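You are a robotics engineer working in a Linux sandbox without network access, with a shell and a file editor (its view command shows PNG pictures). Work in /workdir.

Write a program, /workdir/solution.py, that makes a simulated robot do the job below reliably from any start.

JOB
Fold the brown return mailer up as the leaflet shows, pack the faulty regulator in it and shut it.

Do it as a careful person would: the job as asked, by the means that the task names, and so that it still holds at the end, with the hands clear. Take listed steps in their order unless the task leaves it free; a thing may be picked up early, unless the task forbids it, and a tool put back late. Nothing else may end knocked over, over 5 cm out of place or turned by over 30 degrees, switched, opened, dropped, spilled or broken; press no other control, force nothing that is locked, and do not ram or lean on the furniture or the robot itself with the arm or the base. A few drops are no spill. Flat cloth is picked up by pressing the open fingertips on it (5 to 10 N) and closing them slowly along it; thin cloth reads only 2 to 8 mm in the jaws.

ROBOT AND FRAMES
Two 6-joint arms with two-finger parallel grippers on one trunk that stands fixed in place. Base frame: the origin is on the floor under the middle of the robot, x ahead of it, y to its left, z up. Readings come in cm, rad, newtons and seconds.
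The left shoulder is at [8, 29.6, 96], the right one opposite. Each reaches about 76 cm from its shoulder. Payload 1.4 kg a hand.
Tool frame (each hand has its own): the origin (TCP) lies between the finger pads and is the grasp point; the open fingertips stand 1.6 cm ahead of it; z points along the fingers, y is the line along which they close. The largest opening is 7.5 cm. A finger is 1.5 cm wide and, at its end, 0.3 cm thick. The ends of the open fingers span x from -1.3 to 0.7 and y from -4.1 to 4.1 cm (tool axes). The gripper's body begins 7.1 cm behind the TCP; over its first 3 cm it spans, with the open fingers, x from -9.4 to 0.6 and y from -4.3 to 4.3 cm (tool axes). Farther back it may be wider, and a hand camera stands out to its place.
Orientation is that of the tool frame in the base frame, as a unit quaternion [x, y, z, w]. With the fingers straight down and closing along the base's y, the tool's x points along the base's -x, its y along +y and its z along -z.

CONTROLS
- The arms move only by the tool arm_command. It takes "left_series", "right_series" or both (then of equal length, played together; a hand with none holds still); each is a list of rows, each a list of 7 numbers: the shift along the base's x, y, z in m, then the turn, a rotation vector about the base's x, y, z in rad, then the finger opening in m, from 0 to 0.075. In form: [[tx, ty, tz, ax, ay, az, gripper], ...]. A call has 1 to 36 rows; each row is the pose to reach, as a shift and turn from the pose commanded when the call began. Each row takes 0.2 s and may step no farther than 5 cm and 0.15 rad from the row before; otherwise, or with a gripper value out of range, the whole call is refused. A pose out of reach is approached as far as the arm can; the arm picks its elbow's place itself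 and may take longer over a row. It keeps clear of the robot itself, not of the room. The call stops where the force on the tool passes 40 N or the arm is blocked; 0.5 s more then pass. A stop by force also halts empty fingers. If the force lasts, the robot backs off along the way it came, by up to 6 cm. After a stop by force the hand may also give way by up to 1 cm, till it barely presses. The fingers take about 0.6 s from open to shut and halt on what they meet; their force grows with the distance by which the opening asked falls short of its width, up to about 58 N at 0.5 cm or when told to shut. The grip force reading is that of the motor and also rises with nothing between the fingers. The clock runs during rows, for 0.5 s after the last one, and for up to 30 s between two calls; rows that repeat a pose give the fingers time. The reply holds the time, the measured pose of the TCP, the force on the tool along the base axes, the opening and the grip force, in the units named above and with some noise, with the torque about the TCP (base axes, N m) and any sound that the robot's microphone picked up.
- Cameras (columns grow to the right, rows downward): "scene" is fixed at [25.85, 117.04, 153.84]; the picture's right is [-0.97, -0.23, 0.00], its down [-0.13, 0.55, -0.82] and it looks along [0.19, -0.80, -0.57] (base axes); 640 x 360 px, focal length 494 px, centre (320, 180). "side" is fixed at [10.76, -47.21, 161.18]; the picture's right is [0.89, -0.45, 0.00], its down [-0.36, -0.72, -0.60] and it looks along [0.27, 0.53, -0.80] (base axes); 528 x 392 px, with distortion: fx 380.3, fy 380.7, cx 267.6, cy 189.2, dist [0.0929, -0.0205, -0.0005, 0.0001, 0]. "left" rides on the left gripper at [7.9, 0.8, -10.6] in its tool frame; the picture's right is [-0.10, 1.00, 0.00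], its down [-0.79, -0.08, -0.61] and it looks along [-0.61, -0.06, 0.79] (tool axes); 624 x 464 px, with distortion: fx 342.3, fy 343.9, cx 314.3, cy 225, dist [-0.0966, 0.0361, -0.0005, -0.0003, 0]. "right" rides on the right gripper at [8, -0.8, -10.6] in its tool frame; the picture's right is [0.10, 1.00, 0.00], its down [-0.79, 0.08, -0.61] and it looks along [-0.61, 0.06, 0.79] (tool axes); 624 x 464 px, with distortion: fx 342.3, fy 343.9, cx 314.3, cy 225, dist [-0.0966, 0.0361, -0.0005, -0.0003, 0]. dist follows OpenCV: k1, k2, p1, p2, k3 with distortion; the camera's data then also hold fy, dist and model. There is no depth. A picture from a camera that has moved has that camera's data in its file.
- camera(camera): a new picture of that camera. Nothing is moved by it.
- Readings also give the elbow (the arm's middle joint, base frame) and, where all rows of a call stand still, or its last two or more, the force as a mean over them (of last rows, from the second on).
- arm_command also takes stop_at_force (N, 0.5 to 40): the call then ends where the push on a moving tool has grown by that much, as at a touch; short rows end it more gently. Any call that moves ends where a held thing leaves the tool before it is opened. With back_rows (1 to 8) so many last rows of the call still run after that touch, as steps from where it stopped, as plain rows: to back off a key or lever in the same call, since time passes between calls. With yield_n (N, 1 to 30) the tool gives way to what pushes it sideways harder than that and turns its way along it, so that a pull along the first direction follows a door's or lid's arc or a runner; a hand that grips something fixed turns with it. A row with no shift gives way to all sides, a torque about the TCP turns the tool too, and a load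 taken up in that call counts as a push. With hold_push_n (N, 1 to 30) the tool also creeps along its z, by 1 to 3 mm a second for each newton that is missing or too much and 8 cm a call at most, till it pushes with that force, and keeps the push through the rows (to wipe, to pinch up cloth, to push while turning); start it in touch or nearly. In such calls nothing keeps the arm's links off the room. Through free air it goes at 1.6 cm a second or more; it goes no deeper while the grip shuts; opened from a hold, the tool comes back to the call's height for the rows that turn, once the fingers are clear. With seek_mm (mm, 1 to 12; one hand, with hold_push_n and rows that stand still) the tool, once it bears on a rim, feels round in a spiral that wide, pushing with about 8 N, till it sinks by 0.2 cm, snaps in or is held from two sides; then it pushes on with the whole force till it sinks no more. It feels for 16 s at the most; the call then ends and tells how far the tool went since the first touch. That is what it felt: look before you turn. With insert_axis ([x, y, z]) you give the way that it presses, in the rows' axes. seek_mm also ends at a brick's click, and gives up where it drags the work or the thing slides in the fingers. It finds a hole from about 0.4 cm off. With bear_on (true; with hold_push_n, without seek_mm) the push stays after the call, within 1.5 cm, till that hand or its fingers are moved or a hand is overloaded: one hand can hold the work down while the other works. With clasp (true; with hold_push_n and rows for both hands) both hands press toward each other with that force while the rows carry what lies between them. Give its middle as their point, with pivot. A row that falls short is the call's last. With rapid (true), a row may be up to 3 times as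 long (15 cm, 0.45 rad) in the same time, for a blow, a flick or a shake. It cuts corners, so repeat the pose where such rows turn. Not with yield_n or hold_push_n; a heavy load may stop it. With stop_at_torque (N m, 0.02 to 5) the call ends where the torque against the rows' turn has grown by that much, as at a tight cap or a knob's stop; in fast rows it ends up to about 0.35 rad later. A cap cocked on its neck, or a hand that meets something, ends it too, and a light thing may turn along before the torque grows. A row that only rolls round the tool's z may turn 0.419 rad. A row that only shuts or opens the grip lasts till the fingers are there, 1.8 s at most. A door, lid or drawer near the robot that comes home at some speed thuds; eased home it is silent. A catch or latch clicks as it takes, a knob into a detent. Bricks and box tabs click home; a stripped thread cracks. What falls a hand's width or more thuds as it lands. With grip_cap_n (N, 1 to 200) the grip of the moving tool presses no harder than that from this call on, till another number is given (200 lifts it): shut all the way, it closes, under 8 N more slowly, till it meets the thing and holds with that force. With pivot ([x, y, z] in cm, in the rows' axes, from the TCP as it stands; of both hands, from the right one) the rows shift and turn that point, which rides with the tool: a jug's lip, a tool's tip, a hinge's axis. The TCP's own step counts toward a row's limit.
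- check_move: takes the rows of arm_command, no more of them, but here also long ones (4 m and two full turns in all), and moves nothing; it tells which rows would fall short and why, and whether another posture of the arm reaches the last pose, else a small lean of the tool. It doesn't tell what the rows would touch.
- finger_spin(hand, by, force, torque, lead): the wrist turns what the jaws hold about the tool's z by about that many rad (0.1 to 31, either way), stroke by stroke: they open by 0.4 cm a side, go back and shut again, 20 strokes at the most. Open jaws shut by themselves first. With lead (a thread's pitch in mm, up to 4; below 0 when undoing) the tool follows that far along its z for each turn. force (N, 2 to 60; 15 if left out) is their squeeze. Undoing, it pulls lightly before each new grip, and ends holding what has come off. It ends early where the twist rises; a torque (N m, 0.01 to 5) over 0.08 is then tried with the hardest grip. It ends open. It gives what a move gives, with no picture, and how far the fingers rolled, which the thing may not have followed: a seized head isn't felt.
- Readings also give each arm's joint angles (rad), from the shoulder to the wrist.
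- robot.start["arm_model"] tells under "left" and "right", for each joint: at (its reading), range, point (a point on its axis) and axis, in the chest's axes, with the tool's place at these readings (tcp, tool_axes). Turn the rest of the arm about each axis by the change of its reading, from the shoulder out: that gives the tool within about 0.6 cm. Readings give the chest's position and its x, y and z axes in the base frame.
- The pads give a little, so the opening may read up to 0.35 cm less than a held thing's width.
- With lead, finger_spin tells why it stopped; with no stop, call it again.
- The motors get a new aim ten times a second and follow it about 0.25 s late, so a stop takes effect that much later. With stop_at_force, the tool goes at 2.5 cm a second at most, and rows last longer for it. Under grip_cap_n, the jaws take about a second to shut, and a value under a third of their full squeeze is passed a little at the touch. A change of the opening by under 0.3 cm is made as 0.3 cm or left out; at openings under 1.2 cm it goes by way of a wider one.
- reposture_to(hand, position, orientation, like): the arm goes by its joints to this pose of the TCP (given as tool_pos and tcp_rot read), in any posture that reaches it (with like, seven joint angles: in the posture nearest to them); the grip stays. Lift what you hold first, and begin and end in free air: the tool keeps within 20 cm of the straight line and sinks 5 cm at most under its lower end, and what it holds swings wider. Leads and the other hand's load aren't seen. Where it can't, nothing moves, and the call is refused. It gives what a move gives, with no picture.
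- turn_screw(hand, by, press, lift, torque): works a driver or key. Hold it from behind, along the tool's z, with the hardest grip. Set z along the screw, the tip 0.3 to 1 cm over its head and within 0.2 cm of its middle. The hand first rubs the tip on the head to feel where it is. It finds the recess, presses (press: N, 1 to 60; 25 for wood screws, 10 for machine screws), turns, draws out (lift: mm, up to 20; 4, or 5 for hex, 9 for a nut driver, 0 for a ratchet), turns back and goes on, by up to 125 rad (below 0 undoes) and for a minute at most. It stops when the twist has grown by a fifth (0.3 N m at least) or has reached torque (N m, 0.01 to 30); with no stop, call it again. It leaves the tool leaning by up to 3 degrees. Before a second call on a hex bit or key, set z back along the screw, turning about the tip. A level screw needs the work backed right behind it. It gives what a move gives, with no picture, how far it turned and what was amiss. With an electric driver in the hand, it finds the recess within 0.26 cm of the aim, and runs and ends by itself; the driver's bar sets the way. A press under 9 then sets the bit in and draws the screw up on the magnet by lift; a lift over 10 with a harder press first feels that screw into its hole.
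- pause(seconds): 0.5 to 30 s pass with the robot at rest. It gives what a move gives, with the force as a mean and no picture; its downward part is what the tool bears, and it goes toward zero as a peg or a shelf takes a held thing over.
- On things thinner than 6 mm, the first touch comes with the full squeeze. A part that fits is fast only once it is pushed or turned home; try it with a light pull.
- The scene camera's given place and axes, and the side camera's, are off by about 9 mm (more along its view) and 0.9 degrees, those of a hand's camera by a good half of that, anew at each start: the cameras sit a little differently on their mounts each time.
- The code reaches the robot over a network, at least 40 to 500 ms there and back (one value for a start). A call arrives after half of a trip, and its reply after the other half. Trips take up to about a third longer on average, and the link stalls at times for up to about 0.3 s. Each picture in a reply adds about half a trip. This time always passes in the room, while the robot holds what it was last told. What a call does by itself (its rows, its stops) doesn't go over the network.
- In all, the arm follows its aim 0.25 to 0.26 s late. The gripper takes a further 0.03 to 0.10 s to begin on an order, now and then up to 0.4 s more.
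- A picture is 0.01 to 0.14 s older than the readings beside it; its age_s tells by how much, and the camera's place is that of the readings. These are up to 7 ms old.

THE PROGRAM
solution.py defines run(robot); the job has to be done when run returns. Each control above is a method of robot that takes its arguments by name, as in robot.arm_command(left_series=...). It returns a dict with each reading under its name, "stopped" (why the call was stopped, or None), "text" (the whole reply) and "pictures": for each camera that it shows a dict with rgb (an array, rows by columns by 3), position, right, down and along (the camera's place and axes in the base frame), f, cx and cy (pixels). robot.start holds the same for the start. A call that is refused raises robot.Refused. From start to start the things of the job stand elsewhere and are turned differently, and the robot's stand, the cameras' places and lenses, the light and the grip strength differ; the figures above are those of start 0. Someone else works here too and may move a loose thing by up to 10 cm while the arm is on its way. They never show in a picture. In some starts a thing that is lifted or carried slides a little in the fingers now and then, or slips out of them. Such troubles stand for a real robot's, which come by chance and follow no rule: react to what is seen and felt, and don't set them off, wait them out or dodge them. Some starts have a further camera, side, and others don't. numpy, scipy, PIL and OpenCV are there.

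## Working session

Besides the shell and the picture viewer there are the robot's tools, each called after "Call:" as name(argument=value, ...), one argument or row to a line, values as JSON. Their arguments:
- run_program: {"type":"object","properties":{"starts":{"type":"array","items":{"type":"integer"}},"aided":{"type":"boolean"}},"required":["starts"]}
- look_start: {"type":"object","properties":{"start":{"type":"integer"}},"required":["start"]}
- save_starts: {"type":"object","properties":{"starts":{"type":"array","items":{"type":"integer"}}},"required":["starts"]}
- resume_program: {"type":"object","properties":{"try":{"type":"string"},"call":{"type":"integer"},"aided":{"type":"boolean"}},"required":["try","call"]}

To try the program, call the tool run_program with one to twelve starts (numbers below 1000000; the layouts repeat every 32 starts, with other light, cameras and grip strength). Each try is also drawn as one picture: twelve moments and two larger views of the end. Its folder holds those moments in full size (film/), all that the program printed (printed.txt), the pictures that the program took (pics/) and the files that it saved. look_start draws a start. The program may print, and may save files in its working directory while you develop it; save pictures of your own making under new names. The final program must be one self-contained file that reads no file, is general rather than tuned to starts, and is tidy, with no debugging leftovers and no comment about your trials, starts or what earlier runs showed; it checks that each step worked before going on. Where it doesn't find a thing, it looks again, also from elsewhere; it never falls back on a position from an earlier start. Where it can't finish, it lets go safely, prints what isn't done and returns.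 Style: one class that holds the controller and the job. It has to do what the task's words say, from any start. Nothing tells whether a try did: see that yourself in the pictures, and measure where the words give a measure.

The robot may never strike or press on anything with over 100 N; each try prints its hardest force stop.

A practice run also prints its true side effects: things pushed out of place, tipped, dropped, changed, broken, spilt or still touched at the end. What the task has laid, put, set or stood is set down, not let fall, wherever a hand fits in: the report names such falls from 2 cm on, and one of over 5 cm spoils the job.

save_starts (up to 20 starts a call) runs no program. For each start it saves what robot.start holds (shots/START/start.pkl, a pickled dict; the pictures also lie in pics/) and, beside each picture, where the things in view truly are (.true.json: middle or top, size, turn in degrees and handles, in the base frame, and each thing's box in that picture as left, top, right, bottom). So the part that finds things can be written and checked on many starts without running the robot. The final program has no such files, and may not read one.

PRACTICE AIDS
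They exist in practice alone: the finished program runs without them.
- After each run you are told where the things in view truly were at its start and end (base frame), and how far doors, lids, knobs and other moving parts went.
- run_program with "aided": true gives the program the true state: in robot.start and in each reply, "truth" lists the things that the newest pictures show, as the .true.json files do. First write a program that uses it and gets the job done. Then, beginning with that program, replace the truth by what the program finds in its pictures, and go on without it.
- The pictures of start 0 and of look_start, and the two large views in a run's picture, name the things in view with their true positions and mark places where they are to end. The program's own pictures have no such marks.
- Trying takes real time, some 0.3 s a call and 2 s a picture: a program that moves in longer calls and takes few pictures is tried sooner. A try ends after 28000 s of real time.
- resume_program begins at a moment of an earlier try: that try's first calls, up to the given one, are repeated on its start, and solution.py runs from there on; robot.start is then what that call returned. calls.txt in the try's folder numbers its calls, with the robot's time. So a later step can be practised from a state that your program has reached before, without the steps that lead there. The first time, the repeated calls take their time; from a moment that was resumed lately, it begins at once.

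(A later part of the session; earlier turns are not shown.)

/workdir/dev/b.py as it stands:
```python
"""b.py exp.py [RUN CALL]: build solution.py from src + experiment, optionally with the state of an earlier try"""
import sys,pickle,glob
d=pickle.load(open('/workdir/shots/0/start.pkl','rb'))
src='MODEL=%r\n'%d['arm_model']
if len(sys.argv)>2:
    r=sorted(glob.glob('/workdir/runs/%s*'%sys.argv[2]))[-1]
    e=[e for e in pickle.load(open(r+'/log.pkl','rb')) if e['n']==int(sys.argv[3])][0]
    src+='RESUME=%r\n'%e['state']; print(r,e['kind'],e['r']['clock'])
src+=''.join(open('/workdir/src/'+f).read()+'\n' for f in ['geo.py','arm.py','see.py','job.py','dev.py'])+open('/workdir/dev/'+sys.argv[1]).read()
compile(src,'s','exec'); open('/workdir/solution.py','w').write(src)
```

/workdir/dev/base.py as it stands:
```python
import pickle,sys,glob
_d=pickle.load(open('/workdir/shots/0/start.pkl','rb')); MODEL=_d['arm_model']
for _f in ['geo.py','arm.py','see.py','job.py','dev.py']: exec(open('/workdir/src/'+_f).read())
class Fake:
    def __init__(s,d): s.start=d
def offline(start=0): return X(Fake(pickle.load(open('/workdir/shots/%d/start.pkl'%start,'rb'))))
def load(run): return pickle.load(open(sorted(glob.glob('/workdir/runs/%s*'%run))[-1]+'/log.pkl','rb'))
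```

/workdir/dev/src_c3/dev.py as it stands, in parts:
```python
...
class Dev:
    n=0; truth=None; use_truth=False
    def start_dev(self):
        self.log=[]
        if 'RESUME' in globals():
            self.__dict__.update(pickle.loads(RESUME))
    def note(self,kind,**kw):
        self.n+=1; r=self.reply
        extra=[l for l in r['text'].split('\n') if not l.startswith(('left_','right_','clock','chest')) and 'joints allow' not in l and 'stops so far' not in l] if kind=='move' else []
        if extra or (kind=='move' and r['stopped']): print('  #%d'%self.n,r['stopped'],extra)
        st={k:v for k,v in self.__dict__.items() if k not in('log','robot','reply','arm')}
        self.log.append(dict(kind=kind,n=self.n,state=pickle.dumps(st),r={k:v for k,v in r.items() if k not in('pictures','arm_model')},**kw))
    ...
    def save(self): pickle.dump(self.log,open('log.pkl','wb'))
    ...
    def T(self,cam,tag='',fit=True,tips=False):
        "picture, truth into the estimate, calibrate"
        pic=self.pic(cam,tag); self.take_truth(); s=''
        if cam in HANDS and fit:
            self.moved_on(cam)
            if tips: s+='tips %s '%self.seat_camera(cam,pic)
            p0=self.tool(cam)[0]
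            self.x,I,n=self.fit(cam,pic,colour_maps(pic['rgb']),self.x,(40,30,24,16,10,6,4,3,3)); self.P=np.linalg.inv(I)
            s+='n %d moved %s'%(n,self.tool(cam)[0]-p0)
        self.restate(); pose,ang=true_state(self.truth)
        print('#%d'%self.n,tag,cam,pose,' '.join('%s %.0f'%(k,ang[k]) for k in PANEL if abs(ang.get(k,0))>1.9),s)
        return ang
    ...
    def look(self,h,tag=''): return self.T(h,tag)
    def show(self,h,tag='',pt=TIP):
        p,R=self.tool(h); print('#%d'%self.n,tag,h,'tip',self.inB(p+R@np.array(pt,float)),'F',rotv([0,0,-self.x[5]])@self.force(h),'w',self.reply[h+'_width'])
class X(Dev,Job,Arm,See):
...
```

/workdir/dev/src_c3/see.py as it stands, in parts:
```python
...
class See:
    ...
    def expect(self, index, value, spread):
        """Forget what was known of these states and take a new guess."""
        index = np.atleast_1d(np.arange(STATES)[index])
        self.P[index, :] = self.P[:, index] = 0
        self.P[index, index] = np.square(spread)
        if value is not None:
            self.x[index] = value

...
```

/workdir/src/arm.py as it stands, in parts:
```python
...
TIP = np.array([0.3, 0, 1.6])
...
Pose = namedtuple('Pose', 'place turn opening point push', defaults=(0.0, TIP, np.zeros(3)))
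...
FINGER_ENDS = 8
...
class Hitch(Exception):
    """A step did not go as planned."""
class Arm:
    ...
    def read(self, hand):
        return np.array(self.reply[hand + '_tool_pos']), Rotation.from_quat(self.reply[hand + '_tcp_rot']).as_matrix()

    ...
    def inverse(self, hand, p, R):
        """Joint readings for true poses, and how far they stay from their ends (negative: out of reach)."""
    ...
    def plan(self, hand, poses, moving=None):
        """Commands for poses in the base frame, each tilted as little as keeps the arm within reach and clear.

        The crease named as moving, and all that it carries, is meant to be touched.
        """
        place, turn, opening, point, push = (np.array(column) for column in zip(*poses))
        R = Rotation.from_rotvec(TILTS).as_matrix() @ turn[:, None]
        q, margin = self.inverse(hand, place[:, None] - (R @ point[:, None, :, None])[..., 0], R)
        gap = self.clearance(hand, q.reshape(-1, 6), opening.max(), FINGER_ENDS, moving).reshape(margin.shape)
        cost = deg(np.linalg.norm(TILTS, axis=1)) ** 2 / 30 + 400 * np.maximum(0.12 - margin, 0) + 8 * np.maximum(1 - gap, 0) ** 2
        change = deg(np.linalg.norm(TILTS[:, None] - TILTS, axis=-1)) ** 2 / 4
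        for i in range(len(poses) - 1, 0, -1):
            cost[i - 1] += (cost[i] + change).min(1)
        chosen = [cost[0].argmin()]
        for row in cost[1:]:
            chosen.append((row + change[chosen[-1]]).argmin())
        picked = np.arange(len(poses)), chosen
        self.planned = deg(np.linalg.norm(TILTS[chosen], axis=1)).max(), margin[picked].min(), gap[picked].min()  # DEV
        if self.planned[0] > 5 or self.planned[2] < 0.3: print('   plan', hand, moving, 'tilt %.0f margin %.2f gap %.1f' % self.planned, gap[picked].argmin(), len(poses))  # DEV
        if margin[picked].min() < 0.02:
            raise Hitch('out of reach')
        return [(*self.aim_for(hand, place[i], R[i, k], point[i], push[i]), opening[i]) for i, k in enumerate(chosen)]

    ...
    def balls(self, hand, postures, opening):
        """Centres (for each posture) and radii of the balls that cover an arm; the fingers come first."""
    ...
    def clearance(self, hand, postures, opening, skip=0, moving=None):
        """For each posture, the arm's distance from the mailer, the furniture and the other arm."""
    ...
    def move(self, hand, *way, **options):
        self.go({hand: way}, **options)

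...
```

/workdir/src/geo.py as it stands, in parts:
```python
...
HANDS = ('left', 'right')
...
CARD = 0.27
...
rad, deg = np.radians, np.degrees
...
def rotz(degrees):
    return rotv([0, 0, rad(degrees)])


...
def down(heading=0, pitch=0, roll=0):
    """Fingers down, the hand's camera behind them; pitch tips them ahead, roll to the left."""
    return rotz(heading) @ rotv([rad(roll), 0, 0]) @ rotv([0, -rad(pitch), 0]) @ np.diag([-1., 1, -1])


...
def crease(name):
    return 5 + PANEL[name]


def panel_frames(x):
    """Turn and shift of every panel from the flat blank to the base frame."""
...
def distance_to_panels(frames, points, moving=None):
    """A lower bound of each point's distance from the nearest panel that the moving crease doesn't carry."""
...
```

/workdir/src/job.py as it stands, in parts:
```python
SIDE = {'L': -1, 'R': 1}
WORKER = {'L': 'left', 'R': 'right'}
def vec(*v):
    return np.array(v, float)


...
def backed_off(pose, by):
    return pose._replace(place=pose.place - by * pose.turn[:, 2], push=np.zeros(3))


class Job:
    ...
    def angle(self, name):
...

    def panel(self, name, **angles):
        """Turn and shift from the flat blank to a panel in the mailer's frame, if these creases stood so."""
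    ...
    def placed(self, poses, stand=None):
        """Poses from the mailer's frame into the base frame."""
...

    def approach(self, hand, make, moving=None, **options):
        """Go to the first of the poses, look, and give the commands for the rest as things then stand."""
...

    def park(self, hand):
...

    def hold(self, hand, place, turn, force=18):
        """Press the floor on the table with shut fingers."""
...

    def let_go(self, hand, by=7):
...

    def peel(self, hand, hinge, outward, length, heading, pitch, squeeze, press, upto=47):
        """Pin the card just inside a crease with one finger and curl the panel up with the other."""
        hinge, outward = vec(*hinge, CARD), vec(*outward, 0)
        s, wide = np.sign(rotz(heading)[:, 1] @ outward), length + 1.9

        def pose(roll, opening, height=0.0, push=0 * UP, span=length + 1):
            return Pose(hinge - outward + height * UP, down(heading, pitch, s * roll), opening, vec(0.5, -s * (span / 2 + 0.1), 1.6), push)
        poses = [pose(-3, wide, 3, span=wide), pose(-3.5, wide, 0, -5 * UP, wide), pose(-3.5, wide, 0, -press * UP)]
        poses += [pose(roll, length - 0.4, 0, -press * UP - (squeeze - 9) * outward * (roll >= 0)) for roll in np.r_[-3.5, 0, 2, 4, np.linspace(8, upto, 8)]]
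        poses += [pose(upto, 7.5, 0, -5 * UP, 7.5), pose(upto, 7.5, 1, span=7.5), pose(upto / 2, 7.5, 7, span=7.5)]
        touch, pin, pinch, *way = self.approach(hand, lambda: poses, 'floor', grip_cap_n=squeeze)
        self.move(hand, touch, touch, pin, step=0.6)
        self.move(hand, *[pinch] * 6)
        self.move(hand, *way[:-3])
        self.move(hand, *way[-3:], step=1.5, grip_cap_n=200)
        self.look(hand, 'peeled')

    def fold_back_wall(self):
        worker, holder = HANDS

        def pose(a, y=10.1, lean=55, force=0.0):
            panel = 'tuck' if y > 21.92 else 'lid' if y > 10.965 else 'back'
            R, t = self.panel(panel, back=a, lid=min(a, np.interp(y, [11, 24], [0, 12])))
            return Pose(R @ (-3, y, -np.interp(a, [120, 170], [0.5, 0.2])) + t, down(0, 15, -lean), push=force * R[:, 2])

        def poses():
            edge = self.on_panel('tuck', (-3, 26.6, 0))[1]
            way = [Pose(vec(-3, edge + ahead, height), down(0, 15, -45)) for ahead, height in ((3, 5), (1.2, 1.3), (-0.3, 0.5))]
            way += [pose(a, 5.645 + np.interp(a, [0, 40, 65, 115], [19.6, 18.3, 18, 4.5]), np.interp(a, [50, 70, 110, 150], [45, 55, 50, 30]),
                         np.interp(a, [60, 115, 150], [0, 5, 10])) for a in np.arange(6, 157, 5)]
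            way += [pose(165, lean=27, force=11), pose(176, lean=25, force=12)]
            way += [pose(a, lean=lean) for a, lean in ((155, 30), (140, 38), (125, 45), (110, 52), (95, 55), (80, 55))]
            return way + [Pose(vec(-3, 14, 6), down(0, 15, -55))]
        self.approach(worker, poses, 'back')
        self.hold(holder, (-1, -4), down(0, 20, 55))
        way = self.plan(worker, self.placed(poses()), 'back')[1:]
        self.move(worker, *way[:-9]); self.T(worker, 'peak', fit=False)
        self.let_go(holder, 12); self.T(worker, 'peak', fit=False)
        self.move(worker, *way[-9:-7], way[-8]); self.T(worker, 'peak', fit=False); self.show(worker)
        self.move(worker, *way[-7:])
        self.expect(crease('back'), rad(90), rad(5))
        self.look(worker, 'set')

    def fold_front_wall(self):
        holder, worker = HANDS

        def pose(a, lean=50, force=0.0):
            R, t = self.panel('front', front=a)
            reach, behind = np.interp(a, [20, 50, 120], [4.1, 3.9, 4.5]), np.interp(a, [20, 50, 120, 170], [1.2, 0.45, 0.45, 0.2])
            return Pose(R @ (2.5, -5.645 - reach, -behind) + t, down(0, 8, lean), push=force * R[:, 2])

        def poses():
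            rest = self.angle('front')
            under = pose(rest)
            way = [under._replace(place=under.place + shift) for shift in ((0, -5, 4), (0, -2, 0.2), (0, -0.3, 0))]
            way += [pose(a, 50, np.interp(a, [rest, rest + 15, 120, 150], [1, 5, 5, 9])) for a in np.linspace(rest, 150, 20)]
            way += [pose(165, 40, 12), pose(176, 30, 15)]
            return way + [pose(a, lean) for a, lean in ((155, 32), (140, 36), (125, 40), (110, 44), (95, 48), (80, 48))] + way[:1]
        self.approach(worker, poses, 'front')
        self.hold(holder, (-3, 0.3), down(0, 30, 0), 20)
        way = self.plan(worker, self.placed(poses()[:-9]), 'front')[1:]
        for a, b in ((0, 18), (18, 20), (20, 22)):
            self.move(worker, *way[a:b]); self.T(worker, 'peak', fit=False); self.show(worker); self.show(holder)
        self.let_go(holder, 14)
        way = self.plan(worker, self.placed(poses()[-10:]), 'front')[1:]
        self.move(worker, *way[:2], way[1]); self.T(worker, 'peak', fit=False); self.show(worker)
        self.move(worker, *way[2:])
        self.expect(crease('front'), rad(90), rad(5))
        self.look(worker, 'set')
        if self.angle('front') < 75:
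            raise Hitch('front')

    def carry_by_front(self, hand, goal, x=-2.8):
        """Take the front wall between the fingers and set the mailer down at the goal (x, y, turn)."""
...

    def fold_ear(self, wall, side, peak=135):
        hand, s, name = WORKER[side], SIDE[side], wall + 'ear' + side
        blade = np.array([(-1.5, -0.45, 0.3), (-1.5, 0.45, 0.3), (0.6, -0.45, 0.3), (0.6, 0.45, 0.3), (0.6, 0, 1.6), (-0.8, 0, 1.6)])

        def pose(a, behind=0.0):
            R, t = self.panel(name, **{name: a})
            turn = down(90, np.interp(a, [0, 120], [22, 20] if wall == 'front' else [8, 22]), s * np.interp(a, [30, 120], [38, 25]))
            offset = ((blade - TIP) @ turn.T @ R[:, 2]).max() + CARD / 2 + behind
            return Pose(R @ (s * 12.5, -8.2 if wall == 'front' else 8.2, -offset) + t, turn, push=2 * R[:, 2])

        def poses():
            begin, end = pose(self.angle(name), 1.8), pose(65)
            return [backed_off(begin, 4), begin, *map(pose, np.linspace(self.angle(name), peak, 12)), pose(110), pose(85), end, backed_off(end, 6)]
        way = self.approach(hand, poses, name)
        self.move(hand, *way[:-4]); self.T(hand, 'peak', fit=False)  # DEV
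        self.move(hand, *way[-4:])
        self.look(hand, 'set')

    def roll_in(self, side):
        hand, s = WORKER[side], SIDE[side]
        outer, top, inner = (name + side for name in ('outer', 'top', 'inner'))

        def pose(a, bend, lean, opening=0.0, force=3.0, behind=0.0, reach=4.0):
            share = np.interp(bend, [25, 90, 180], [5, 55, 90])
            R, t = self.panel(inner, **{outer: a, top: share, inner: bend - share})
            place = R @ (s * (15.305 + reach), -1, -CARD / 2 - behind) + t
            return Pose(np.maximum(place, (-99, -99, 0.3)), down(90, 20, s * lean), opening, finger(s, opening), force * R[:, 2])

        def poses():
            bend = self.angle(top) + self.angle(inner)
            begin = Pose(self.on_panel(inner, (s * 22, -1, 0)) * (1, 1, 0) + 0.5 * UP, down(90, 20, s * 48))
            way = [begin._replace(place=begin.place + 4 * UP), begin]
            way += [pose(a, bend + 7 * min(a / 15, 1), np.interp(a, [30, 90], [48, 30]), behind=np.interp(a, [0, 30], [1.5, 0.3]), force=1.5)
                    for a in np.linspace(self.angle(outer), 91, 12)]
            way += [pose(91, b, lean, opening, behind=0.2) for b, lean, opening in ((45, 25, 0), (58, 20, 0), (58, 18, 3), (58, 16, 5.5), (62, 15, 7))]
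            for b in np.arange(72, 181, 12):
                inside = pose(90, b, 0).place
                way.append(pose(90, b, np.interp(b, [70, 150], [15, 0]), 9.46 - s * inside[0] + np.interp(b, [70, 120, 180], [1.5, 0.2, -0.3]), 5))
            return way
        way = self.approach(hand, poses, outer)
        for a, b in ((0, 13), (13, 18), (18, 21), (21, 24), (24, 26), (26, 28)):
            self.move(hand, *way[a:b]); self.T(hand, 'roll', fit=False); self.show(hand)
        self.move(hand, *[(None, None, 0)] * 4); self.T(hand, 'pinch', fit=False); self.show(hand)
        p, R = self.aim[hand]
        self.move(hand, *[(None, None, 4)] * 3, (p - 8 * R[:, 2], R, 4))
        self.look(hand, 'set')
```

Call:
resume_program(
  try="030_start21",
  call=46,
  aided=true,
)

```text
start 21: the program ran to its end; ended at 172 s after 37 calls; force stops 0; side effects: none; picture: runs/033_start21/film.png
truly, at the start (base frame, cm): brown return mailer middle [44.0, 16.5, 74.1], turned -2.0 degrees; faulty regulator middle [47.3, -27.8, 76.0], turned 5.0 degrees; brown return mailer inside top [44.0, 16.9, 74.3], turned -2.0 degrees; brown return mailer left front ear middle [32.3, 8.6, 74.1], turned to -0.0 degrees (shut 90.0, open 0.0); brown return mailer front wall middle [43.8, 8.2, 74.1], turned to 0.0 degrees (shut 90.0, open 0.0); brown return mailer left lid wing middle [34.3, 33.3, 74.1], turned to 0.0 degrees (shut 90.0, open 0.0); regulator tray middle [46.9, -27.8, 74.7], turned 5.0 degrees; brown return mailer left outer wall middle [32.0, 16.8, 74.1], turned to -0.0 degrees (shut 90.0, open 0.0); brown return mailer left wall top middle [29.0, 16.9, 74.1], turned to 0.0 degrees (shut 90.0, open 0.0); brown return mailer tuck flap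 middle [44.6, 40.7, 74.1], turned to -0.0 degrees (shut 90.0, open 0.0); brown return mailer left inner wall middle [26.1, 17.0, 74.1], turned to 0.0 degrees (shut 90.0, open 0.0); brown return mailer left back ear middle [32.8, 25.0, 74.1], turned to 0.0 degrees (shut 90.0, open 0.0); brown return mailer right front ear middle [55.2, 8.0, 74.1], turned to -0.0 degrees (shut 90.0, open 0.0); brown return mailer lid middle [44.4, 32.9, 74.1], turned to -0.0 degrees (shut 90.0, open 0.0); brown return mailer back wall middle [44.2, 24.8, 74.1], turned to -0.0 degrees (shut 90.0, open 0.0); brown return mailer right outer wall middle [56.0, 16.2, 74.1], turned to -0.0 degrees (shut 90.0, open 0.0)
truly, at the end (base frame, cm): brown return mailer middle [26.9, 22.2, 74.2], turned -90.0 degrees; faulty regulator middle [47.3, -27.8, 76.0], turned 5.0 degrees; brown return mailer inside top [27.3, 22.3, 74.4], turned -90.0 degrees; brown return mailer right front ear middle [20.7, 10.8, 76.6], turned to -2.0 degrees (shut 90.0, open 0.0); brown return mailer right wall top middle [26.9, 7.3, 74.2], turned to 1.2 degrees (shut 90.0, open 0.0); brown return mailer right outer wall middle [26.9, 10.2, 74.2], turned to -0.1 degrees (shut 90.0, open 0.0); brown return mailer right inner wall middle [27.0, 4.3, 74.3], turned to 0.3 degrees (shut 90.0, open 0.0); brown return mailer right back ear middle [34.2, 11.0, 76.4], turned to -19.5 degrees (shut 90.0, open 0.0); brown return mailer front wall middle [20.7, 22.2, 76.7], turned to 79.4 degrees (shut 90.0, open 0.0); brown return mailer right lid wing middle [37.0, 12.2, 84.2], turned to -0.9 degrees (shut 90.0, open 0.0); brown return mailer back wall middle [33.5, 22.3, 76.8], turned to 69.2 degrees (shut 90.0, open 0.0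); brown return mailer lid middle [36.9, 22.3, 84.1], turned to -7.4 degrees (shut 90.0, open 0.0); brown return mailer tuck flap middle [39.6, 22.3, 91.3], turned to 22.3 degrees (shut 90.0, open 0.0); brown return mailer left front ear middle [20.6, 33.7, 76.6], turned to -2.0 degrees (shut 90.0, open 0.0); brown return mailer left outer wall middle [26.9, 34.2, 74.2], turned to 0.1 degrees (shut 90.0, open 0.0); brown return mailer left lid wing middle [37.0, 32.4, 84.2], turned to -1.2 degrees (shut 90.0, open 0.0)
truly, parts that move: brown return mailer left front ear turns from 90 (shut) to 0 (open) degrees: -0 at the start, -14.2 to -0 on the way, -2 at the end; brown return mailer front wall turns from 90 (shut) to 0 (open) degrees: 0 at the start, 0 to 143.9 on the way, 79.4 at the end; brown return mailer left lid wing turns from 90 (shut) to 0 (open) degrees: 0 at the start, -1.2 to 0.3 on the way, -1.2 at the end; brown return mailer left outer wall turns from 90 (shut) to 0 (open) degrees: -0 at the start, -0.1 to 0.6 on the way, 0.1 at the end; brown return mailer left wall top turns from 90 (shut) to 0 (open) degrees: 0 at the start, -0.1 to 2.2 on the way, 1.3 at the end; brown return mailer tuck flap turns from 90 (shut) to 0 (open) degrees: -0 at the start, -0 to 22.4 on the way, 22.3 at the end; brown return mailer left inner wall turns from 90 (shut) to 0 (open) degrees: 0 at the start, -0.1 to 0.7 on the way, 0.7 at the end; brown return mailer left back ear turns from 90 (shut) to 0 (open) degrees: 0 at the start, -31.5 to 0 on the way, -11.5 at the end
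arR -32 n 64 moved [ 0.09 -0.04  0.05]
#50  left [43.9  16.   74.1  -1.72  0.  ] front 20 back 89 tuck 18 backearL -32 n 141 moved [-0.02  0.34 -0.08]
#51 hold left tip [-3.9   0.58 -0.03] F [-6.32  0.62 27.1 ] w 0.0
#53 peak right [44.   16.1  74.1  -1.72  0.  ] front 113 back 89 backearL -32 
#53  right tip [ 2.13 -3.91  3.93] F [-4.68 -7.54  3.5 ] w 0.0
#53  left tip [-3.96  0.51 -0.01] F [-5.99 -0.58 27.2 ] w 0.0
#55 peak right [44.   16.1  74.1  -1.72  0.  ] front 132 back 89 backearL -32 backearR -32 
#55  right tip [ 2.11 -2.85  3.26] F [-3.79 -7.12  3.6 ] w 0.0
#55  left tip [-3.96  0.51 -0.  ] F [-6.26 -1.39 27.7 ] w 0.0
#57 peak right [44.   16.1  74.1  -1.72  0.  ] front 141 back 89 frontearL -11 backearL -32 frontearR -11 backearR -32 
#57  right tip [ 2.07 -2.35  2.64] F [ -3.39 -10.51  12.2 ] w 0.0
#57  left tip [-3.93  0.52 -0.  ] F [-5.48 -0.86 27.5 ] w 0.0
#60 peak right [44.1  19.1  74.1  -1.15  0.  ] front 144 back 84 tuck 18 frontearL -14 frontearR -14 backearR -31 
#60  right tip [ 2.04 -3.15  1.7 ] F [ 1.96 -2.86 19.6 ] w 0.0
#62 set right [44.1  19.3  74.1  -1.15  0.  ] front 82 back 84 tuck 18 frontearL -2 backearL -31 frontearR -2 n 97 moved [-0.22  0.07 -0.12]
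#65  left [44.1  19.3  74.1  -1.15  0.  ] front 82 back 84 tuck 18 frontearL -2 backearL -31 frontearR -2 n 103 moved [0.03 0.1  0.01]
#68  left [ 43.4   17.5   74.1  -88.85   0.  ] front 80 back 83 tuck 18 frontearL -2 backearL -31 frontearR -2 n 102 moved [ 0.18  0.3  -0.08]
#70  left [ 43.4   17.5   74.1  -88.85   0.  ] front 80 back 83 tuck 18 frontearL -2 backearL -31 frontearR -2 n 69 moved [ 0.17 -0.35  0.12]
  #73 None ['the left forearm leant on something, up to 14 N']
  #74 None ['the left forearm leant on something, up to 7 N']
#75 peeled left [  33.5   19.5   74.3 -132.     1. ] front 79 back 73 lid -7 tuck 22 frontearL -2 backearL -23 frontearR -2 n 70 moved [-0.08  0.02  0.12]
   plan left floor tilt 28 margin 0.64 gap 0.2 9 18
#77  left [  33.7   19.2   74.3 -131.     1. ] front 79 back 73 lid -7 tuck 22 frontearL -2 backearL -23 frontearR -2 backearR -32 n 20 moved [ 0.04 -0.12 -0.  ]
   plan left floor tilt 28 margin 0.67 gap -0.1 5 18
  #80 None ['the left forearm leant on something, up to 12 N']
#82 peeled left [ 26.9  22.2  74.2 -90.    1. ] front 79 back 69 lid -7 tuck 22 frontearL -2 frontearR -2 backearR -20 n 46 moved [ 0.1   0.46 -0.23]
#83  scene [ 26.9  22.2  74.2 -90.    1. ] front 79 back 69 lid -7 tuck 22 frontearL -2 frontearR -2 backearR -20
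```

```bash
cd /workdir
python3 - <<'E'
s=open('src/job.py').read()
s=s.replace("way += [pose(165, 40, 12), pose(176, 30, 15)]","way += [pose(162, 48, 12), pose(172, 46, 14), pose(172, 46, 14)]")
a=s.index("        way = self.plan(worker, self.placed(poses()[:-9]), 'front')[1:]"); b=s.index("        if self.angle('front') < 75")
s=s[:a]+'''        way = self.plan(worker, self.placed(poses()), 'front')[1:]
        self.move(worker, *way[:-7]); self.T(worker, 'peak', fit=False); self.show(worker); self.show(holder)
        self.move(worker, *way[-7:])
        self.let_go(holder, 10)
        self.expect(crease('front'), rad(90), rad(5))
        self.look(worker, 'set')
'''+s[b:]
s=s.replace("self.hold(holder, (-3, 0.3), down(0, 30, 0), 20)","self.hold(holder, (-2.5, 0.5), down(0, 30, 0), 18)")
s=s.replace("def peel(self, hand, hinge,","def peel(self, hand, name, hinge,").replace("self.approach(hand, lambda: poses, 'floor', grip_cap_n=squeeze)","self.approach(hand, lambda: poses, name, grip_cap_n=squeeze)")
s=s.replace("        self.move(hand, *way[:-3])\n","        self.move(hand, *way[:-3]); self.T(hand, 'peak', fit=False)\n")
s=s.replace("turn = down(90, np.interp(a, [0, 120], [22, 20] if wall == 'front' else [8, 22]), s * np.interp(a, [30, 120], [38, 25]))",
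"turn = down(90, 20, s * np.interp(a, [30, 120], [38, 25])) if wall == 'front' else down(90 + s * np.interp(a, [0, 150], [0, 25]), np.interp(a, [0, 120], [15, 30]), s * np.interp(a, [60, 150], [54, 40]))")
s=s.replace("peak=135","peak=150").replace("end = pose(self.angle(name), 1.8), pose(65)","end = pose(self.angle(name), 1.8), pose(70)")
s=s.replace("pose(91, b,","pose(88, b,").replace("self.angle(outer), 91, 12","self.angle(outer), 89, 12")
open('src/job.py','w').write(s)
E
cat > dev/g5.py <<'E'
def run(robot):
    c=X(robot)
    try:
        c.fold_front_wall(); c.park('right'); c.carry_by_front('left',(43,17,-90)); c.look('left')
        c.peel('left','topL',(-15.305,-1),(-1,0),5.2,90,24,9,22)
        c.peel('left','topR',(15.305,-1),(1,0),5.2,90,24,9,22); c.T('scene')
        if abs(deg(c.x[5])+90)>10: raise Hitch('moved')
        c.park('left'); c.hold('right',(3,0),down(135,25,0))
        c.fold_ear('front','L'); c.fold_ear('back','L'); c.T('scene')
    except Hitch as e: print('HITCH',e)
    finally: c.save()
E
sed -i "s/' '.join('%s %.0f'%(k,ang\[k\]) for k in PANEL if abs(ang.get(k,0))>1.9),s)/' '.join('%s %.0f'%(k,ang[k]) for k in PANEL if k in ang and abs(ang[k]-self.last.get(k,0))>1.5),s); self.last=dict(self.last,**{k:v for k,v in ang.items() if abs(v-self.last.get(k,0))>1.5}); self.restate()/; s/    n=0; truth=None/    n=0; last={}; truth=None/; s/s+='n %d moved %s'%(n,self.tool(cam)\[0\]-p0)/s+='n%d %.1f'%(n,np.linalg.norm(self.tool(cam)[0]-p0))/; s/print('#%d'%self.n,tag,cam,pose,/print('#%d'%self.n,tag,cam[0],pose is not None and '(%.1f %.1f %.0f%s)'%(*pose[[0,1,3]],' t%d'%pose[4] if pose[4] else ''),/" src/dev.py
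python3 dev/b.py g5.py 030 46
```

```text
/workdir/runs/030_start21 pic 91.0
```

Call:
resume_program(
  try="030_start21",
  call=46,
  aided=true,
)

```text
start 21: the program ran to its end; ended at 208 s after 50 calls; force stops 0; side effects: rp mailer is still touched; picture: runs/034_start21/film.png
truly, at the start (base frame, cm): brown return mailer middle [44.0, 16.5, 74.1], turned -2.0 degrees; faulty regulator middle [47.3, -27.8, 76.0], turned 5.0 degrees; brown return mailer inside top [44.0, 16.9, 74.3], turned -2.0 degrees; brown return mailer left front ear middle [32.3, 8.6, 74.1], turned to -0.0 degrees (shut 90.0, open 0.0); brown return mailer front wall middle [43.8, 8.2, 74.1], turned to 0.0 degrees (shut 90.0, open 0.0); brown return mailer left lid wing middle [34.3, 33.3, 74.1], turned to 0.0 degrees (shut 90.0, open 0.0); regulator tray middle [46.9, -27.8, 74.7], turned 5.0 degrees; brown return mailer left outer wall middle [32.0, 16.8, 74.1], turned to -0.0 degrees (shut 90.0, open 0.0); brown return mailer left wall top middle [29.0, 16.9, 74.1], turned to 0.0 degrees (shut 90.0, open 0.0); brown return mailer tuck flap middle [44.6, 40.7, 74.1], turned to -0.0 degrees (shut 90.0, open 0.0); brown return mailer left inner wall middle [26.1, 17.0, 74.1], turned to 0.0 degrees (shut 90.0, open 0.0); brown return mailer left back ear middle [32.8, 25.0, 74.1], turned to 0.0 degrees (shut 90.0, open 0.0); brown return mailer right front ear middle [55.2, 8.0, 74.1], turned to -0.0 degrees (shut 90.0, open 0.0); brown return mailer lid middle [44.4, 32.9, 74.1], turned to -0.0 degrees (shut 90.0, open 0.0); brown return mailer back wall middle [44.2, 24.8, 74.1], turned to -0.0 degrees (shut 90.0, open 0.0); brown return mailer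 right outer wall middle [56.0, 16.2, 74.1], turned to -0.0 degrees (shut 90.0, open 0.0)
truly, at the end (base frame, cm): brown return mailer middle [44.7, 17.1, 74.1], turned -96.0 degrees; faulty regulator middle [47.3, -27.8, 76.0], turned 5.0 degrees; brown return mailer inside top [45.1, 17.1, 74.3], turned -96.0 degrees; brown return mailer front wall middle [38.3, 17.8, 76.7], turned to 73.0 degrees (shut 90.0, open 0.0); brown return mailer left inner wall middle [46.7, 34.9, 74.5], turned to 6.6 degrees (shut 90.0, open 0.0); brown return mailer left wall top middle [46.3, 32.0, 74.2], turned to 1.2 degrees (shut 90.0, open 0.0); brown return mailer back wall middle [50.7, 16.5, 76.8], turned to 81.8 degrees (shut 90.0, open 0.0); brown return mailer left outer wall middle [46.0, 29.0, 74.1], turned to 0.0 degrees (shut 90.0, open 0.0); brown return mailer left front ear middle [41.7, 27.0, 77.3], turned to 78.5 degrees (shut 90.0, open 0.0); brown return mailer right outer wall middle [43.4, 5.2, 74.2], turned to 0.2 degrees (shut 90.0, open 0.0); brown return mailer left back ear middle [49.6, 26.8, 77.0], turned to 61.3 degrees (shut 90.0, open 0.0); brown return mailer right front ear middle [36.4, 6.6, 76.3], turned to -18.1 degrees (shut 90.0, open 0.0); brown return mailer right back ear middle [50.7, 5.3, 76.5], turned to -31.3 degrees (shut 90.0, open 0.0); brown return mailer left lid wing middle [52.9, 26.4, 85.0], turned to 0.7 degrees (shut 90.0, open 0.0); brown return mailer right wall top middle [43.0, 2.2, 74.2], turned to 1.1 degrees (shut 90.0, open 0.0); brown return mailer lid middle [51.8, 16.3, 84.8], turned to 0.0 degrees (shut 90.0, open 0.0)
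truly, parts that move: brown return mailer left front ear turns from 90 (shut) to 0 (open) degrees: -0 at the start, -31.8 to 154.6 on the way, 78.5 at the end; brown return mailer front wall turns from 90 (shut) to 0 (open) degrees: 0 at the start, 0 to 148.6 on the way, 73 at the end; brown return mailer left lid wing turns from 90 (shut) to 0 (open) degrees: 0 at the start, 0 to 5.5 on the way, 0.7 at the end; brown return mailer left outer wall turns from 90 (shut) to 0 (open) degrees: -0 at the start, -0.1 to 0.8 on the way, 0 at the end; brown return mailer left wall top turns from 90 (shut) to 0 (open) degrees: 0 at the start, -0.2 to 1.2 on the way, 1.2 at the end; brown return mailer tuck flap turns from 90 (shut) to 0 (open) degrees: -0 at the start, -0 to 17.7 on the way, 17.7 at the end; brown return mailer left inner wall turns from 90 (shut) to 0 (open) degrees: 0 at the start, -0.1 to 6.6 on the way, 6.6 at the end; brown return mailer left back ear turns from 90 (shut) to 0 (open) degrees: 0 at the start, -31.5 to 115.5 on the way, 61.3 at the end
#48  r (43.9 16.0 -2) front 20 back 89 tuck 18 backearL -32 backearR -32 n63 0.1
   plan left None tilt 4 margin 0.74 gap 0.3 0 5
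#50  l (43.9 16.0 -2)  n132 0.3
#51 hold left tip [-3.24  0.75  0.09] F [-5.81  0.33 27.6 ] w 0.0
   plan right front tilt 8 margin 0.24 gap -0.1 26 33
#53 peak r (44.2 16.6 0) front 149 back 88 frontearL -32 frontearR -32 
#53  right tip [ 1.72 -2.22  1.77] F [ -1.5 -14.5  21.1] w 0.0
#53  left tip [-3.41  0.47  0.1 ] F [-5.1  0.  25.4] w 0.0
#56 set r (44.2 16.6 0) front 77 frontearL -18 frontearR -18 n60 0.1
#59  l (44.2 16.6 0)  n88 0.4
#62  l (43.3 17.2 -89) front 75 n118 0.3
#64  l (43.3 17.2 -89)  n66 0.3
#68 peak l (43.4 17.4 -89) innerL 7 
#70 peeled l (43.8 17.3 -89) back 84 n67 0.1
#72  l (43.8 17.3 -89)  n46 0.3
#76 peak l (43.7 17.4 -90) innerR 7 
#78 peeled l (43.7 17.6 -90)  n42 0.3
#79  s (43.7 17.6 -90)  
#82  r (43.7 17.6 -90)  n157 0.3
#83 hold right tip [ 3.49 -0.68  0.1 ] F [ 2.2 -2.5 25.1] w 0.0
#85  l (43.7 17.7 -90)  n110 0.3
#87 peak l (43.7 17.7 -90) front 73 frontearL 155 
#89 set l (43.7 17.7 -90) frontearL 79 n146 0.1
   plan left backearL tilt 12 margin 0.41 gap -1.1 13 18
#91  l (43.7 17.7 -90)  n53 0.4
   plan left backearL tilt 12 margin 0.41 gap -1.1 13 18
#93 peak l (44.7 17.1 -96) back 82 wingL 6 backearL 115 
#95 set l (44.7 17.1 -96) wingL 1 backearL 61 n78 0.2
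#96  s (44.7 17.1 -96)
```

```bash
cd /workdir; python3 - <<'E'
s=open('src/job.py').read()
s=s.replace("def fold_ear(self, wall, side, peak=150):","def fold_ear(self, wall, side, peak=150, wait=0):")
s=s.replace("        self.move(hand, *way[:-4]); self.T(hand, 'peak', fit=False)  # DEV\n","        self.move(hand, *way[:-4]); self.T(hand, 'peak', fit=False)  # DEV\n        if wait:\n            self.reply = self.robot.pause(seconds=wait); self.note('move'); self.T(hand, 'waited', fit=False)\n")
open('src/job.py','w').write(s)
E
cat > dev/g6.py <<'E'
def run(robot):
    c=X(robot)
    try:
        c.let_go('right'); c.park('right'); c.park('left'); c.hold('left',(-2,0),down(90,15,-20))
        c.fold_ear('front','R',100); c.fold_ear('front','R',100); c.fold_ear('front','R',100,5); c.fold_ear('front','R',100,25);  c.fold_ear('front','R',125,10); 
        c.reply=robot.pause(seconds=30); c.note('move'); c.T('right',fit=False)
    except Hitch as e: print('HITCH',e)
    finally: c.save()
E
python3 dev/b.py g6.py 034 96
```

```text
/workdir/runs/034_start21 pic 207.8
```

Call:
resume_program(
  try="034_start21",
  call=96,
  aided=true,
)

```text
start 21: the program ran to its end; ended at 340 s after 44 calls; force stops 0; side effects: rp mailer is still touched; picture: runs/035_start21/film.png
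truly, at the start (base frame, cm): brown return mailer middle [44.0, 16.5, 74.1], turned -2.0 degrees; faulty regulator middle [47.3, -27.8, 76.0], turned 5.0 degrees; brown return mailer inside top [44.0, 16.9, 74.3], turned -2.0 degrees; brown return mailer left front ear middle [32.3, 8.6, 74.1], turned to -0.0 degrees (shut 90.0, open 0.0); brown return mailer front wall middle [43.8, 8.2, 74.1], turned to 0.0 degrees (shut 90.0, open 0.0); brown return mailer left lid wing middle [34.3, 33.3, 74.1], turned to 0.0 degrees (shut 90.0, open 0.0); regulator tray middle [46.9, -27.8, 74.7], turned 5.0 degrees; brown return mailer left outer wall middle [32.0, 16.8, 74.1], turned to -0.0 degrees (shut 90.0, open 0.0); brown return mailer left wall top middle [29.0, 16.9, 74.1], turned to 0.0 degrees (shut 90.0, open 0.0); brown return mailer tuck flap middle [44.6, 40.7, 74.1], turned to -0.0 degrees (shut 90.0, open 0.0); brown return mailer left inner wall middle [26.1, 17.0, 74.1], turned to 0.0 degrees (shut 90.0, open 0.0); brown return mailer left back ear middle [32.8, 25.0, 74.1], turned to 0.0 degrees (shut 90.0, open 0.0); brown return mailer right front ear middle [55.2, 8.0, 74.1], turned to -0.0 degrees (shut 90.0, open 0.0); brown return mailer lid middle [44.4, 32.9, 74.1], turned to -0.0 degrees (shut 90.0, open 0.0); brown return mailer back wall middle [44.2, 24.8, 74.1], turned to -0.0 degrees (shut 90.0, open 0.0); brown return mailer right outer wall middle [56.0, 16.2, 74.1], turned to -0.0 degrees (shut 90.0, open 0.0)
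truly, at the end (base frame, cm): brown return mailer middle [45.0, 16.8, 74.1], turned -96.0 degrees; faulty regulator middle [47.3, -27.8, 76.0], turned 5.0 degrees; brown return mailer inside top [45.4, 16.7, 74.3], turned -96.0 degrees; brown return mailer front wall middle [38.5, 17.5, 76.6], turned to 70.6 degrees (shut 90.0, open 0.0); brown return mailer back wall middle [51.0, 16.1, 76.8], turned to 81.8 degrees (shut 90.0, open 0.0); brown return mailer left front ear middle [41.9, 26.7, 77.3], turned to 78.4 degrees (shut 90.0, open 0.0); brown return mailer right front ear middle [39.7, 7.8, 77.3], turned to 77.1 degrees (shut 90.0, open 0.0); brown return mailer left back ear middle [50.0, 26.5, 77.0], turned to 61.2 degrees (shut 90.0, open 0.0); brown return mailer left outer wall middle [46.3, 28.7, 74.2], turned to 0.1 degrees (shut 90.0, open 0.0); brown return mailer right wall top middle [43.3, 1.9, 74.2], turned to 1.1 degrees (shut 90.0, open 0.0); brown return mailer right outer wall middle [43.6, 4.9, 74.2], turned to 0.1 degrees (shut 90.0, open 0.0); brown return mailer right inner wall middle [42.9, -1.0, 74.5], turned to 6.9 degrees (shut 90.0, open 0.0); brown return mailer lid middle [52.1, 16.0, 84.8], turned to -0.0 degrees (shut 90.0, open 0.0); brown return mailer left wall top middle [46.7, 31.7, 74.2], turned to 1.2 degrees (shut 90.0, open 0.0); brown return mailer right lid wing middle [51.0, 5.9, 85.0], turned to 0.4 degrees (shut 90.0, open 0.0); brown return mailer left lid wing middle [53.2, 26.0, 85.0], turned to 0.6 degrees (shut 90.0, open 0.0)
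truly, parts that move: brown return mailer left front ear turns from 90 (shut) to 0 (open) degrees: -0 at the start, -31.8 to 154.6 on the way, 78.4 at the end; brown return mailer front wall turns from 90 (shut) to 0 (open) degrees: 0 at the start, 0 to 148.6 on the way, 70.6 at the end; brown return mailer left lid wing turns from 90 (shut) to 0 (open) degrees: 0 at the start, 0 to 5.5 on the way, 0.6 at the end; brown return mailer left outer wall turns from 90 (shut) to 0 (open) degrees: -0 at the start, -0.1 to 0.8 on the way, 0.1 at the end; brown return mailer left wall top turns from 90 (shut) to 0 (open) degrees: 0 at the start, -0.2 to 1.2 on the way, 1.2 at the end; brown return mailer tuck flap turns from 90 (shut) to 0 (open) degrees: -0 at the start, -0 to 17.8 on the way, 17.8 at the end; brown return mailer left inner wall turns from 90 (shut) to 0 (open) degrees: 0 at the start, -0.1 to 6.6 on the way, 6.6 at the end; brown return mailer left back ear turns from 90 (shut) to 0 (open) degrees: 0 at the start, -31.5 to 115.5 on the way, 61.2 at the end
   plan left None tilt 12 margin 0.90 gap 0.9 2 5
#101  l (44.7 17.1 -96)  n146 0.1
   plan left None tilt 12 margin 0.90 gap 0.9 2 5
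#102 hold left tip [-2.18 -0.6   0.12] F [-5.2  -3.17 25.8 ] w 0.0
   plan right frontearR tilt 8 margin 0.82 gap 0.6 0 18
#104  r (44.8 17.0 -96)  n92 0.1
   plan right frontearR tilt 4 margin 0.77 gap 0.1 0 18
#106 peak r (44.8 17.0 -96) front 80 frontearR 105 
#108 set r (44.8 17.0 -96) front 76 frontearR 53 n150 0.1
#110  r (44.8 17.0 -96)  n131 0.0
#112 peak r (44.8 16.9 -96) frontearR 104 
#114 set r (44.8 16.9 -96) front 74 frontearR 55 n148 0.1
#116  r (44.8 16.9 -96)  n134 0.0
#118 peak r (44.9 16.9 -96) frontearR 106 
#120 waited r (44.9 16.9 -96)  
#122 set r (44.9 16.9 -96) frontearR 60 n152 0.0
#124  r (44.9 16.9 -96)  n137 0.1
#126 peak r (44.9 16.9 -96) frontearR 107 
#128 waited r (44.9 16.9 -96) frontearR 109 
#130 set r (44.9 16.9 -96) front 72 frontearR 63 n148 0.1
#132  r (44.9 16.9 -96)  n137 0.1
#134 peak r (44.9 16.8 -96) frontearR 129 
#136 waited r (44.9 16.8 -96)  
#138 set r (44.9 16.8 -96) front 71 frontearR 77 n151 0.0
#140  r (45.0 16.8 -96)
```

```bash
cd /workdir
cat > dev/ear.py <<'E'
exec(open('/workdir/dev/base.py').read())
c=offline(21)
for h in HANDS: c.reply[h+'_joint angles']=[1.2 if h=='right' else -1.2,0,0,1.5,1,1.57,0] if 0 else [-1.0,0,0,1.5,1,1.57,0]
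G=np.array([(h,p,r) for h in range(-30,91,10) for p in range(-10,46,5) for r in range(0,71,5)],float)
for k in ('front','back'): c.x[crease(k)]=rad(88)
for a in (-30,10,50,90,120,150):
    tot=None
    for side in 'LR':
        s=SIDE[side]; hand=WORKER[side]; name='backear'+side
        c.x[crease(name)]=rad(a); c.x[crease('frontear'+side)]=rad(78)
        R,t=c.panel(name); place=R@(s*12.6,7.9,-.6)+t
        T=np.array([down(90+s*h,p,s*r) for h,p,r in G])
        for stand in ((42,10,-90),(45,21,-90)):
            c.x[[0,1,5]]=stand[0],stand[1],rad(stand[2]); F=rotz(stand[2]); P=vec(stand[0],stand[1],74)+F@place; RR=F@T
            q,m=c.inverse(hand,P-RR@TIP,RR); gap=c.clearance(hand,q,0,FINGER_ENDS,name)
            ce,r=c.balls(hand,q,0); own=(distance_to_panels(panel_frames(c.x),ce[:,4:])-r[4:]).min(1)
            sc=np.minimum(np.minimum(gap,own+1.0),m*10)
            tot=sc if tot is None else np.minimum(tot,sc)
    o=np.argsort(-tot)[:6]; print(a,' | '.join('%d %d %d: %.1f'%(*G[i],tot[i]) for i in o))
E
python3 dev/ear.py
```

```text
-30 -10 35 55: 2.5 | -30 15 60: 2.4 | 0 45 45: 2.4 | 0 40 50: 2.4 | -20 20 60: 2.4 | -20 25 55: 2.4
10 10 10 40: 2.3 | 0 5 40: 2.3 | 20 20 40: 2.3 | 30 25 40: 2.3 | -10 0 50: 2.2 | 10 15 40: 2.2
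50 -10 0 55: 3.2 | -20 -5 55: 3.1 | 0 10 55: 3.1 | -10 0 50: 3.1 | -20 -10 45: 3.1 | -20 -5 50: 3.1
90 -30 -5 55: 3.4 | -20 5 55: 3.2 | -30 0 55: 3.1 | -30 0 50: 3.1 | -20 0 55: 3.0 | -30 -10 55: 3.0
120 -30 -5 60: 2.4 | -20 5 60: 2.2 | -30 -10 60: 2.2 | -30 0 55: 2.1 | -30 0 60: 2.0 | -20 0 60: 2.0
150 -20 45 15: 1.8 | -20 45 20: 1.6 | -10 45 20: 1.6 | -20 40 25: 1.5 | -30 40 20: 1.5 | -30 40 25: 1.5
```

```bash
cd /workdir; python3 - <<'E'
s=open('src/job.py').read()
a=s.index("    def fold_ear("); b=s.index("    def roll_in(")
s=s[:a]+'''    def wait(self, seconds):
        self.reply = self.robot.pause(seconds=seconds)
        self.note('move')  # DEV

    def fold_ear(self, wall, side, peak=145):
        hand, s, name = WORKER[side], SIDE[side], wall + 'ear' + side
        blade = np.array([(-1.5, -0.45, 0.3), (-1.5, 0.45, 0.3), (0.6, -0.45, 0.3), (0.6, 0.45, 0.3), (0.6, 0, 1.6), (-0.8, 0, 1.6)])

        def pose(a, behind=0.0):
            R, t = self.panel(name, **{name: a})
            if wall == 'front':
                turn = down(90, 20, s * np.interp(a, [30, 120], [40, 30]))
            else:
                turn = down(90 - s * np.interp(a, [0, 90], [12, 25]), np.interp(a, [-30, 20, 110, 145], [22, 5, 3, 15]), s * 54)
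            offset = ((blade - TIP) @ turn.T @ R[:, 2]).max() + CARD / 2 + behind
            return Pose(R @ (s * 12.7, -7.7 if wall == 'front' else 7.7, -offset) + t, turn, push=2 * R[:, 2])

        def poses():
            begin, end = pose(self.angle(name), 1.5), pose(70)
            return [backed_off(begin, 4), begin, *map(pose, np.linspace(self.angle(name), peak, 14)), pose(115), pose(90), end, backed_off(end, 6)]
        way = self.approach(hand, poses, name)
        self.move(hand, *way[:-4], *[way[-5]] * 8); self.T(hand, 'peak', fit=False)  # DEV
        self.move(hand, *way[-4:])
        self.look(hand, 'set')

'''+s[b:]
s=s.replace("        self.move(worker, *way[:-7]); self.T(worker, 'peak', fit=False); self.show(worker); self.show(holder)\n","        self.move(worker, *way[:-7]); self.wait(20); self.T(worker, 'peak', fit=False)\n")
s=s.replace("self.move(worker, *way[-9:-7], way[-8]); self.T(worker, 'peak', fit=False); self.show(worker)","self.move(worker, *way[-9:-7]); self.wait(20); self.T(worker, 'peak', fit=False); self.show(worker)")
s=s.replace("        self.move(hand, *way[:-3]); self.T(hand, 'peak', fit=False)\n","        self.move(hand, *way[:-3], *[way[-4]] * 5); self.T(hand, 'peak', fit=False)\n")
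s=s.replace("for a, b in ((0, 13), (13, 18), (18, 21), (21, 24), (24, 26), (26, 28)):","for a, b in ((0, 18), (18, 21), (21, 24), (24, 26), (26, 28)):")
open('src/job.py','w').write(s)
s=open('src/arm.py').read()
s=s.replace("if self.planned[0] > 5 or self.planned[2] < 0.3:","if self.planned[0] > 13 or self.planned[2] < 0:")
open('src/arm.py','w').write(s)
E
cat > dev/g5.py <<'E'
def run(robot):
    c=X(robot)
    try:
        c.fold_front_wall(); c.park('right'); c.carry_by_front('left',(43,17,-90)); c.look('left')
        c.peel('left','topL',(-15.305,-1),(-1,0),5.2,90,20,11,25,35)
        c.peel('left','topR',(15.305,-1),(1,0),5.2,90,20,11,25,35); c.T('scene')
        if abs(deg(c.x[5])+90)>10: raise Hitch('moved')
        c.park('left'); c.hold('right',(3,0),down(135,25,0))
        c.fold_ear('front','L'); c.fold_ear('back','L'); c.T('scene')
        c.let_go('right'); c.park('right'); c.park('left'); c.hold('left',(-2,0),down(90,15,-25))
        c.fold_ear('front','R'); c.fold_ear('back','R'); c.T('scene')
        c.roll_in('R'); c.T('scene')
    except Hitch as e: print('HITCH',e)
    finally: c.save()
E
python3 dev/b.py g5.py 030 46
```

```text
/workdir/runs/030_start21 pic 91.0
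```

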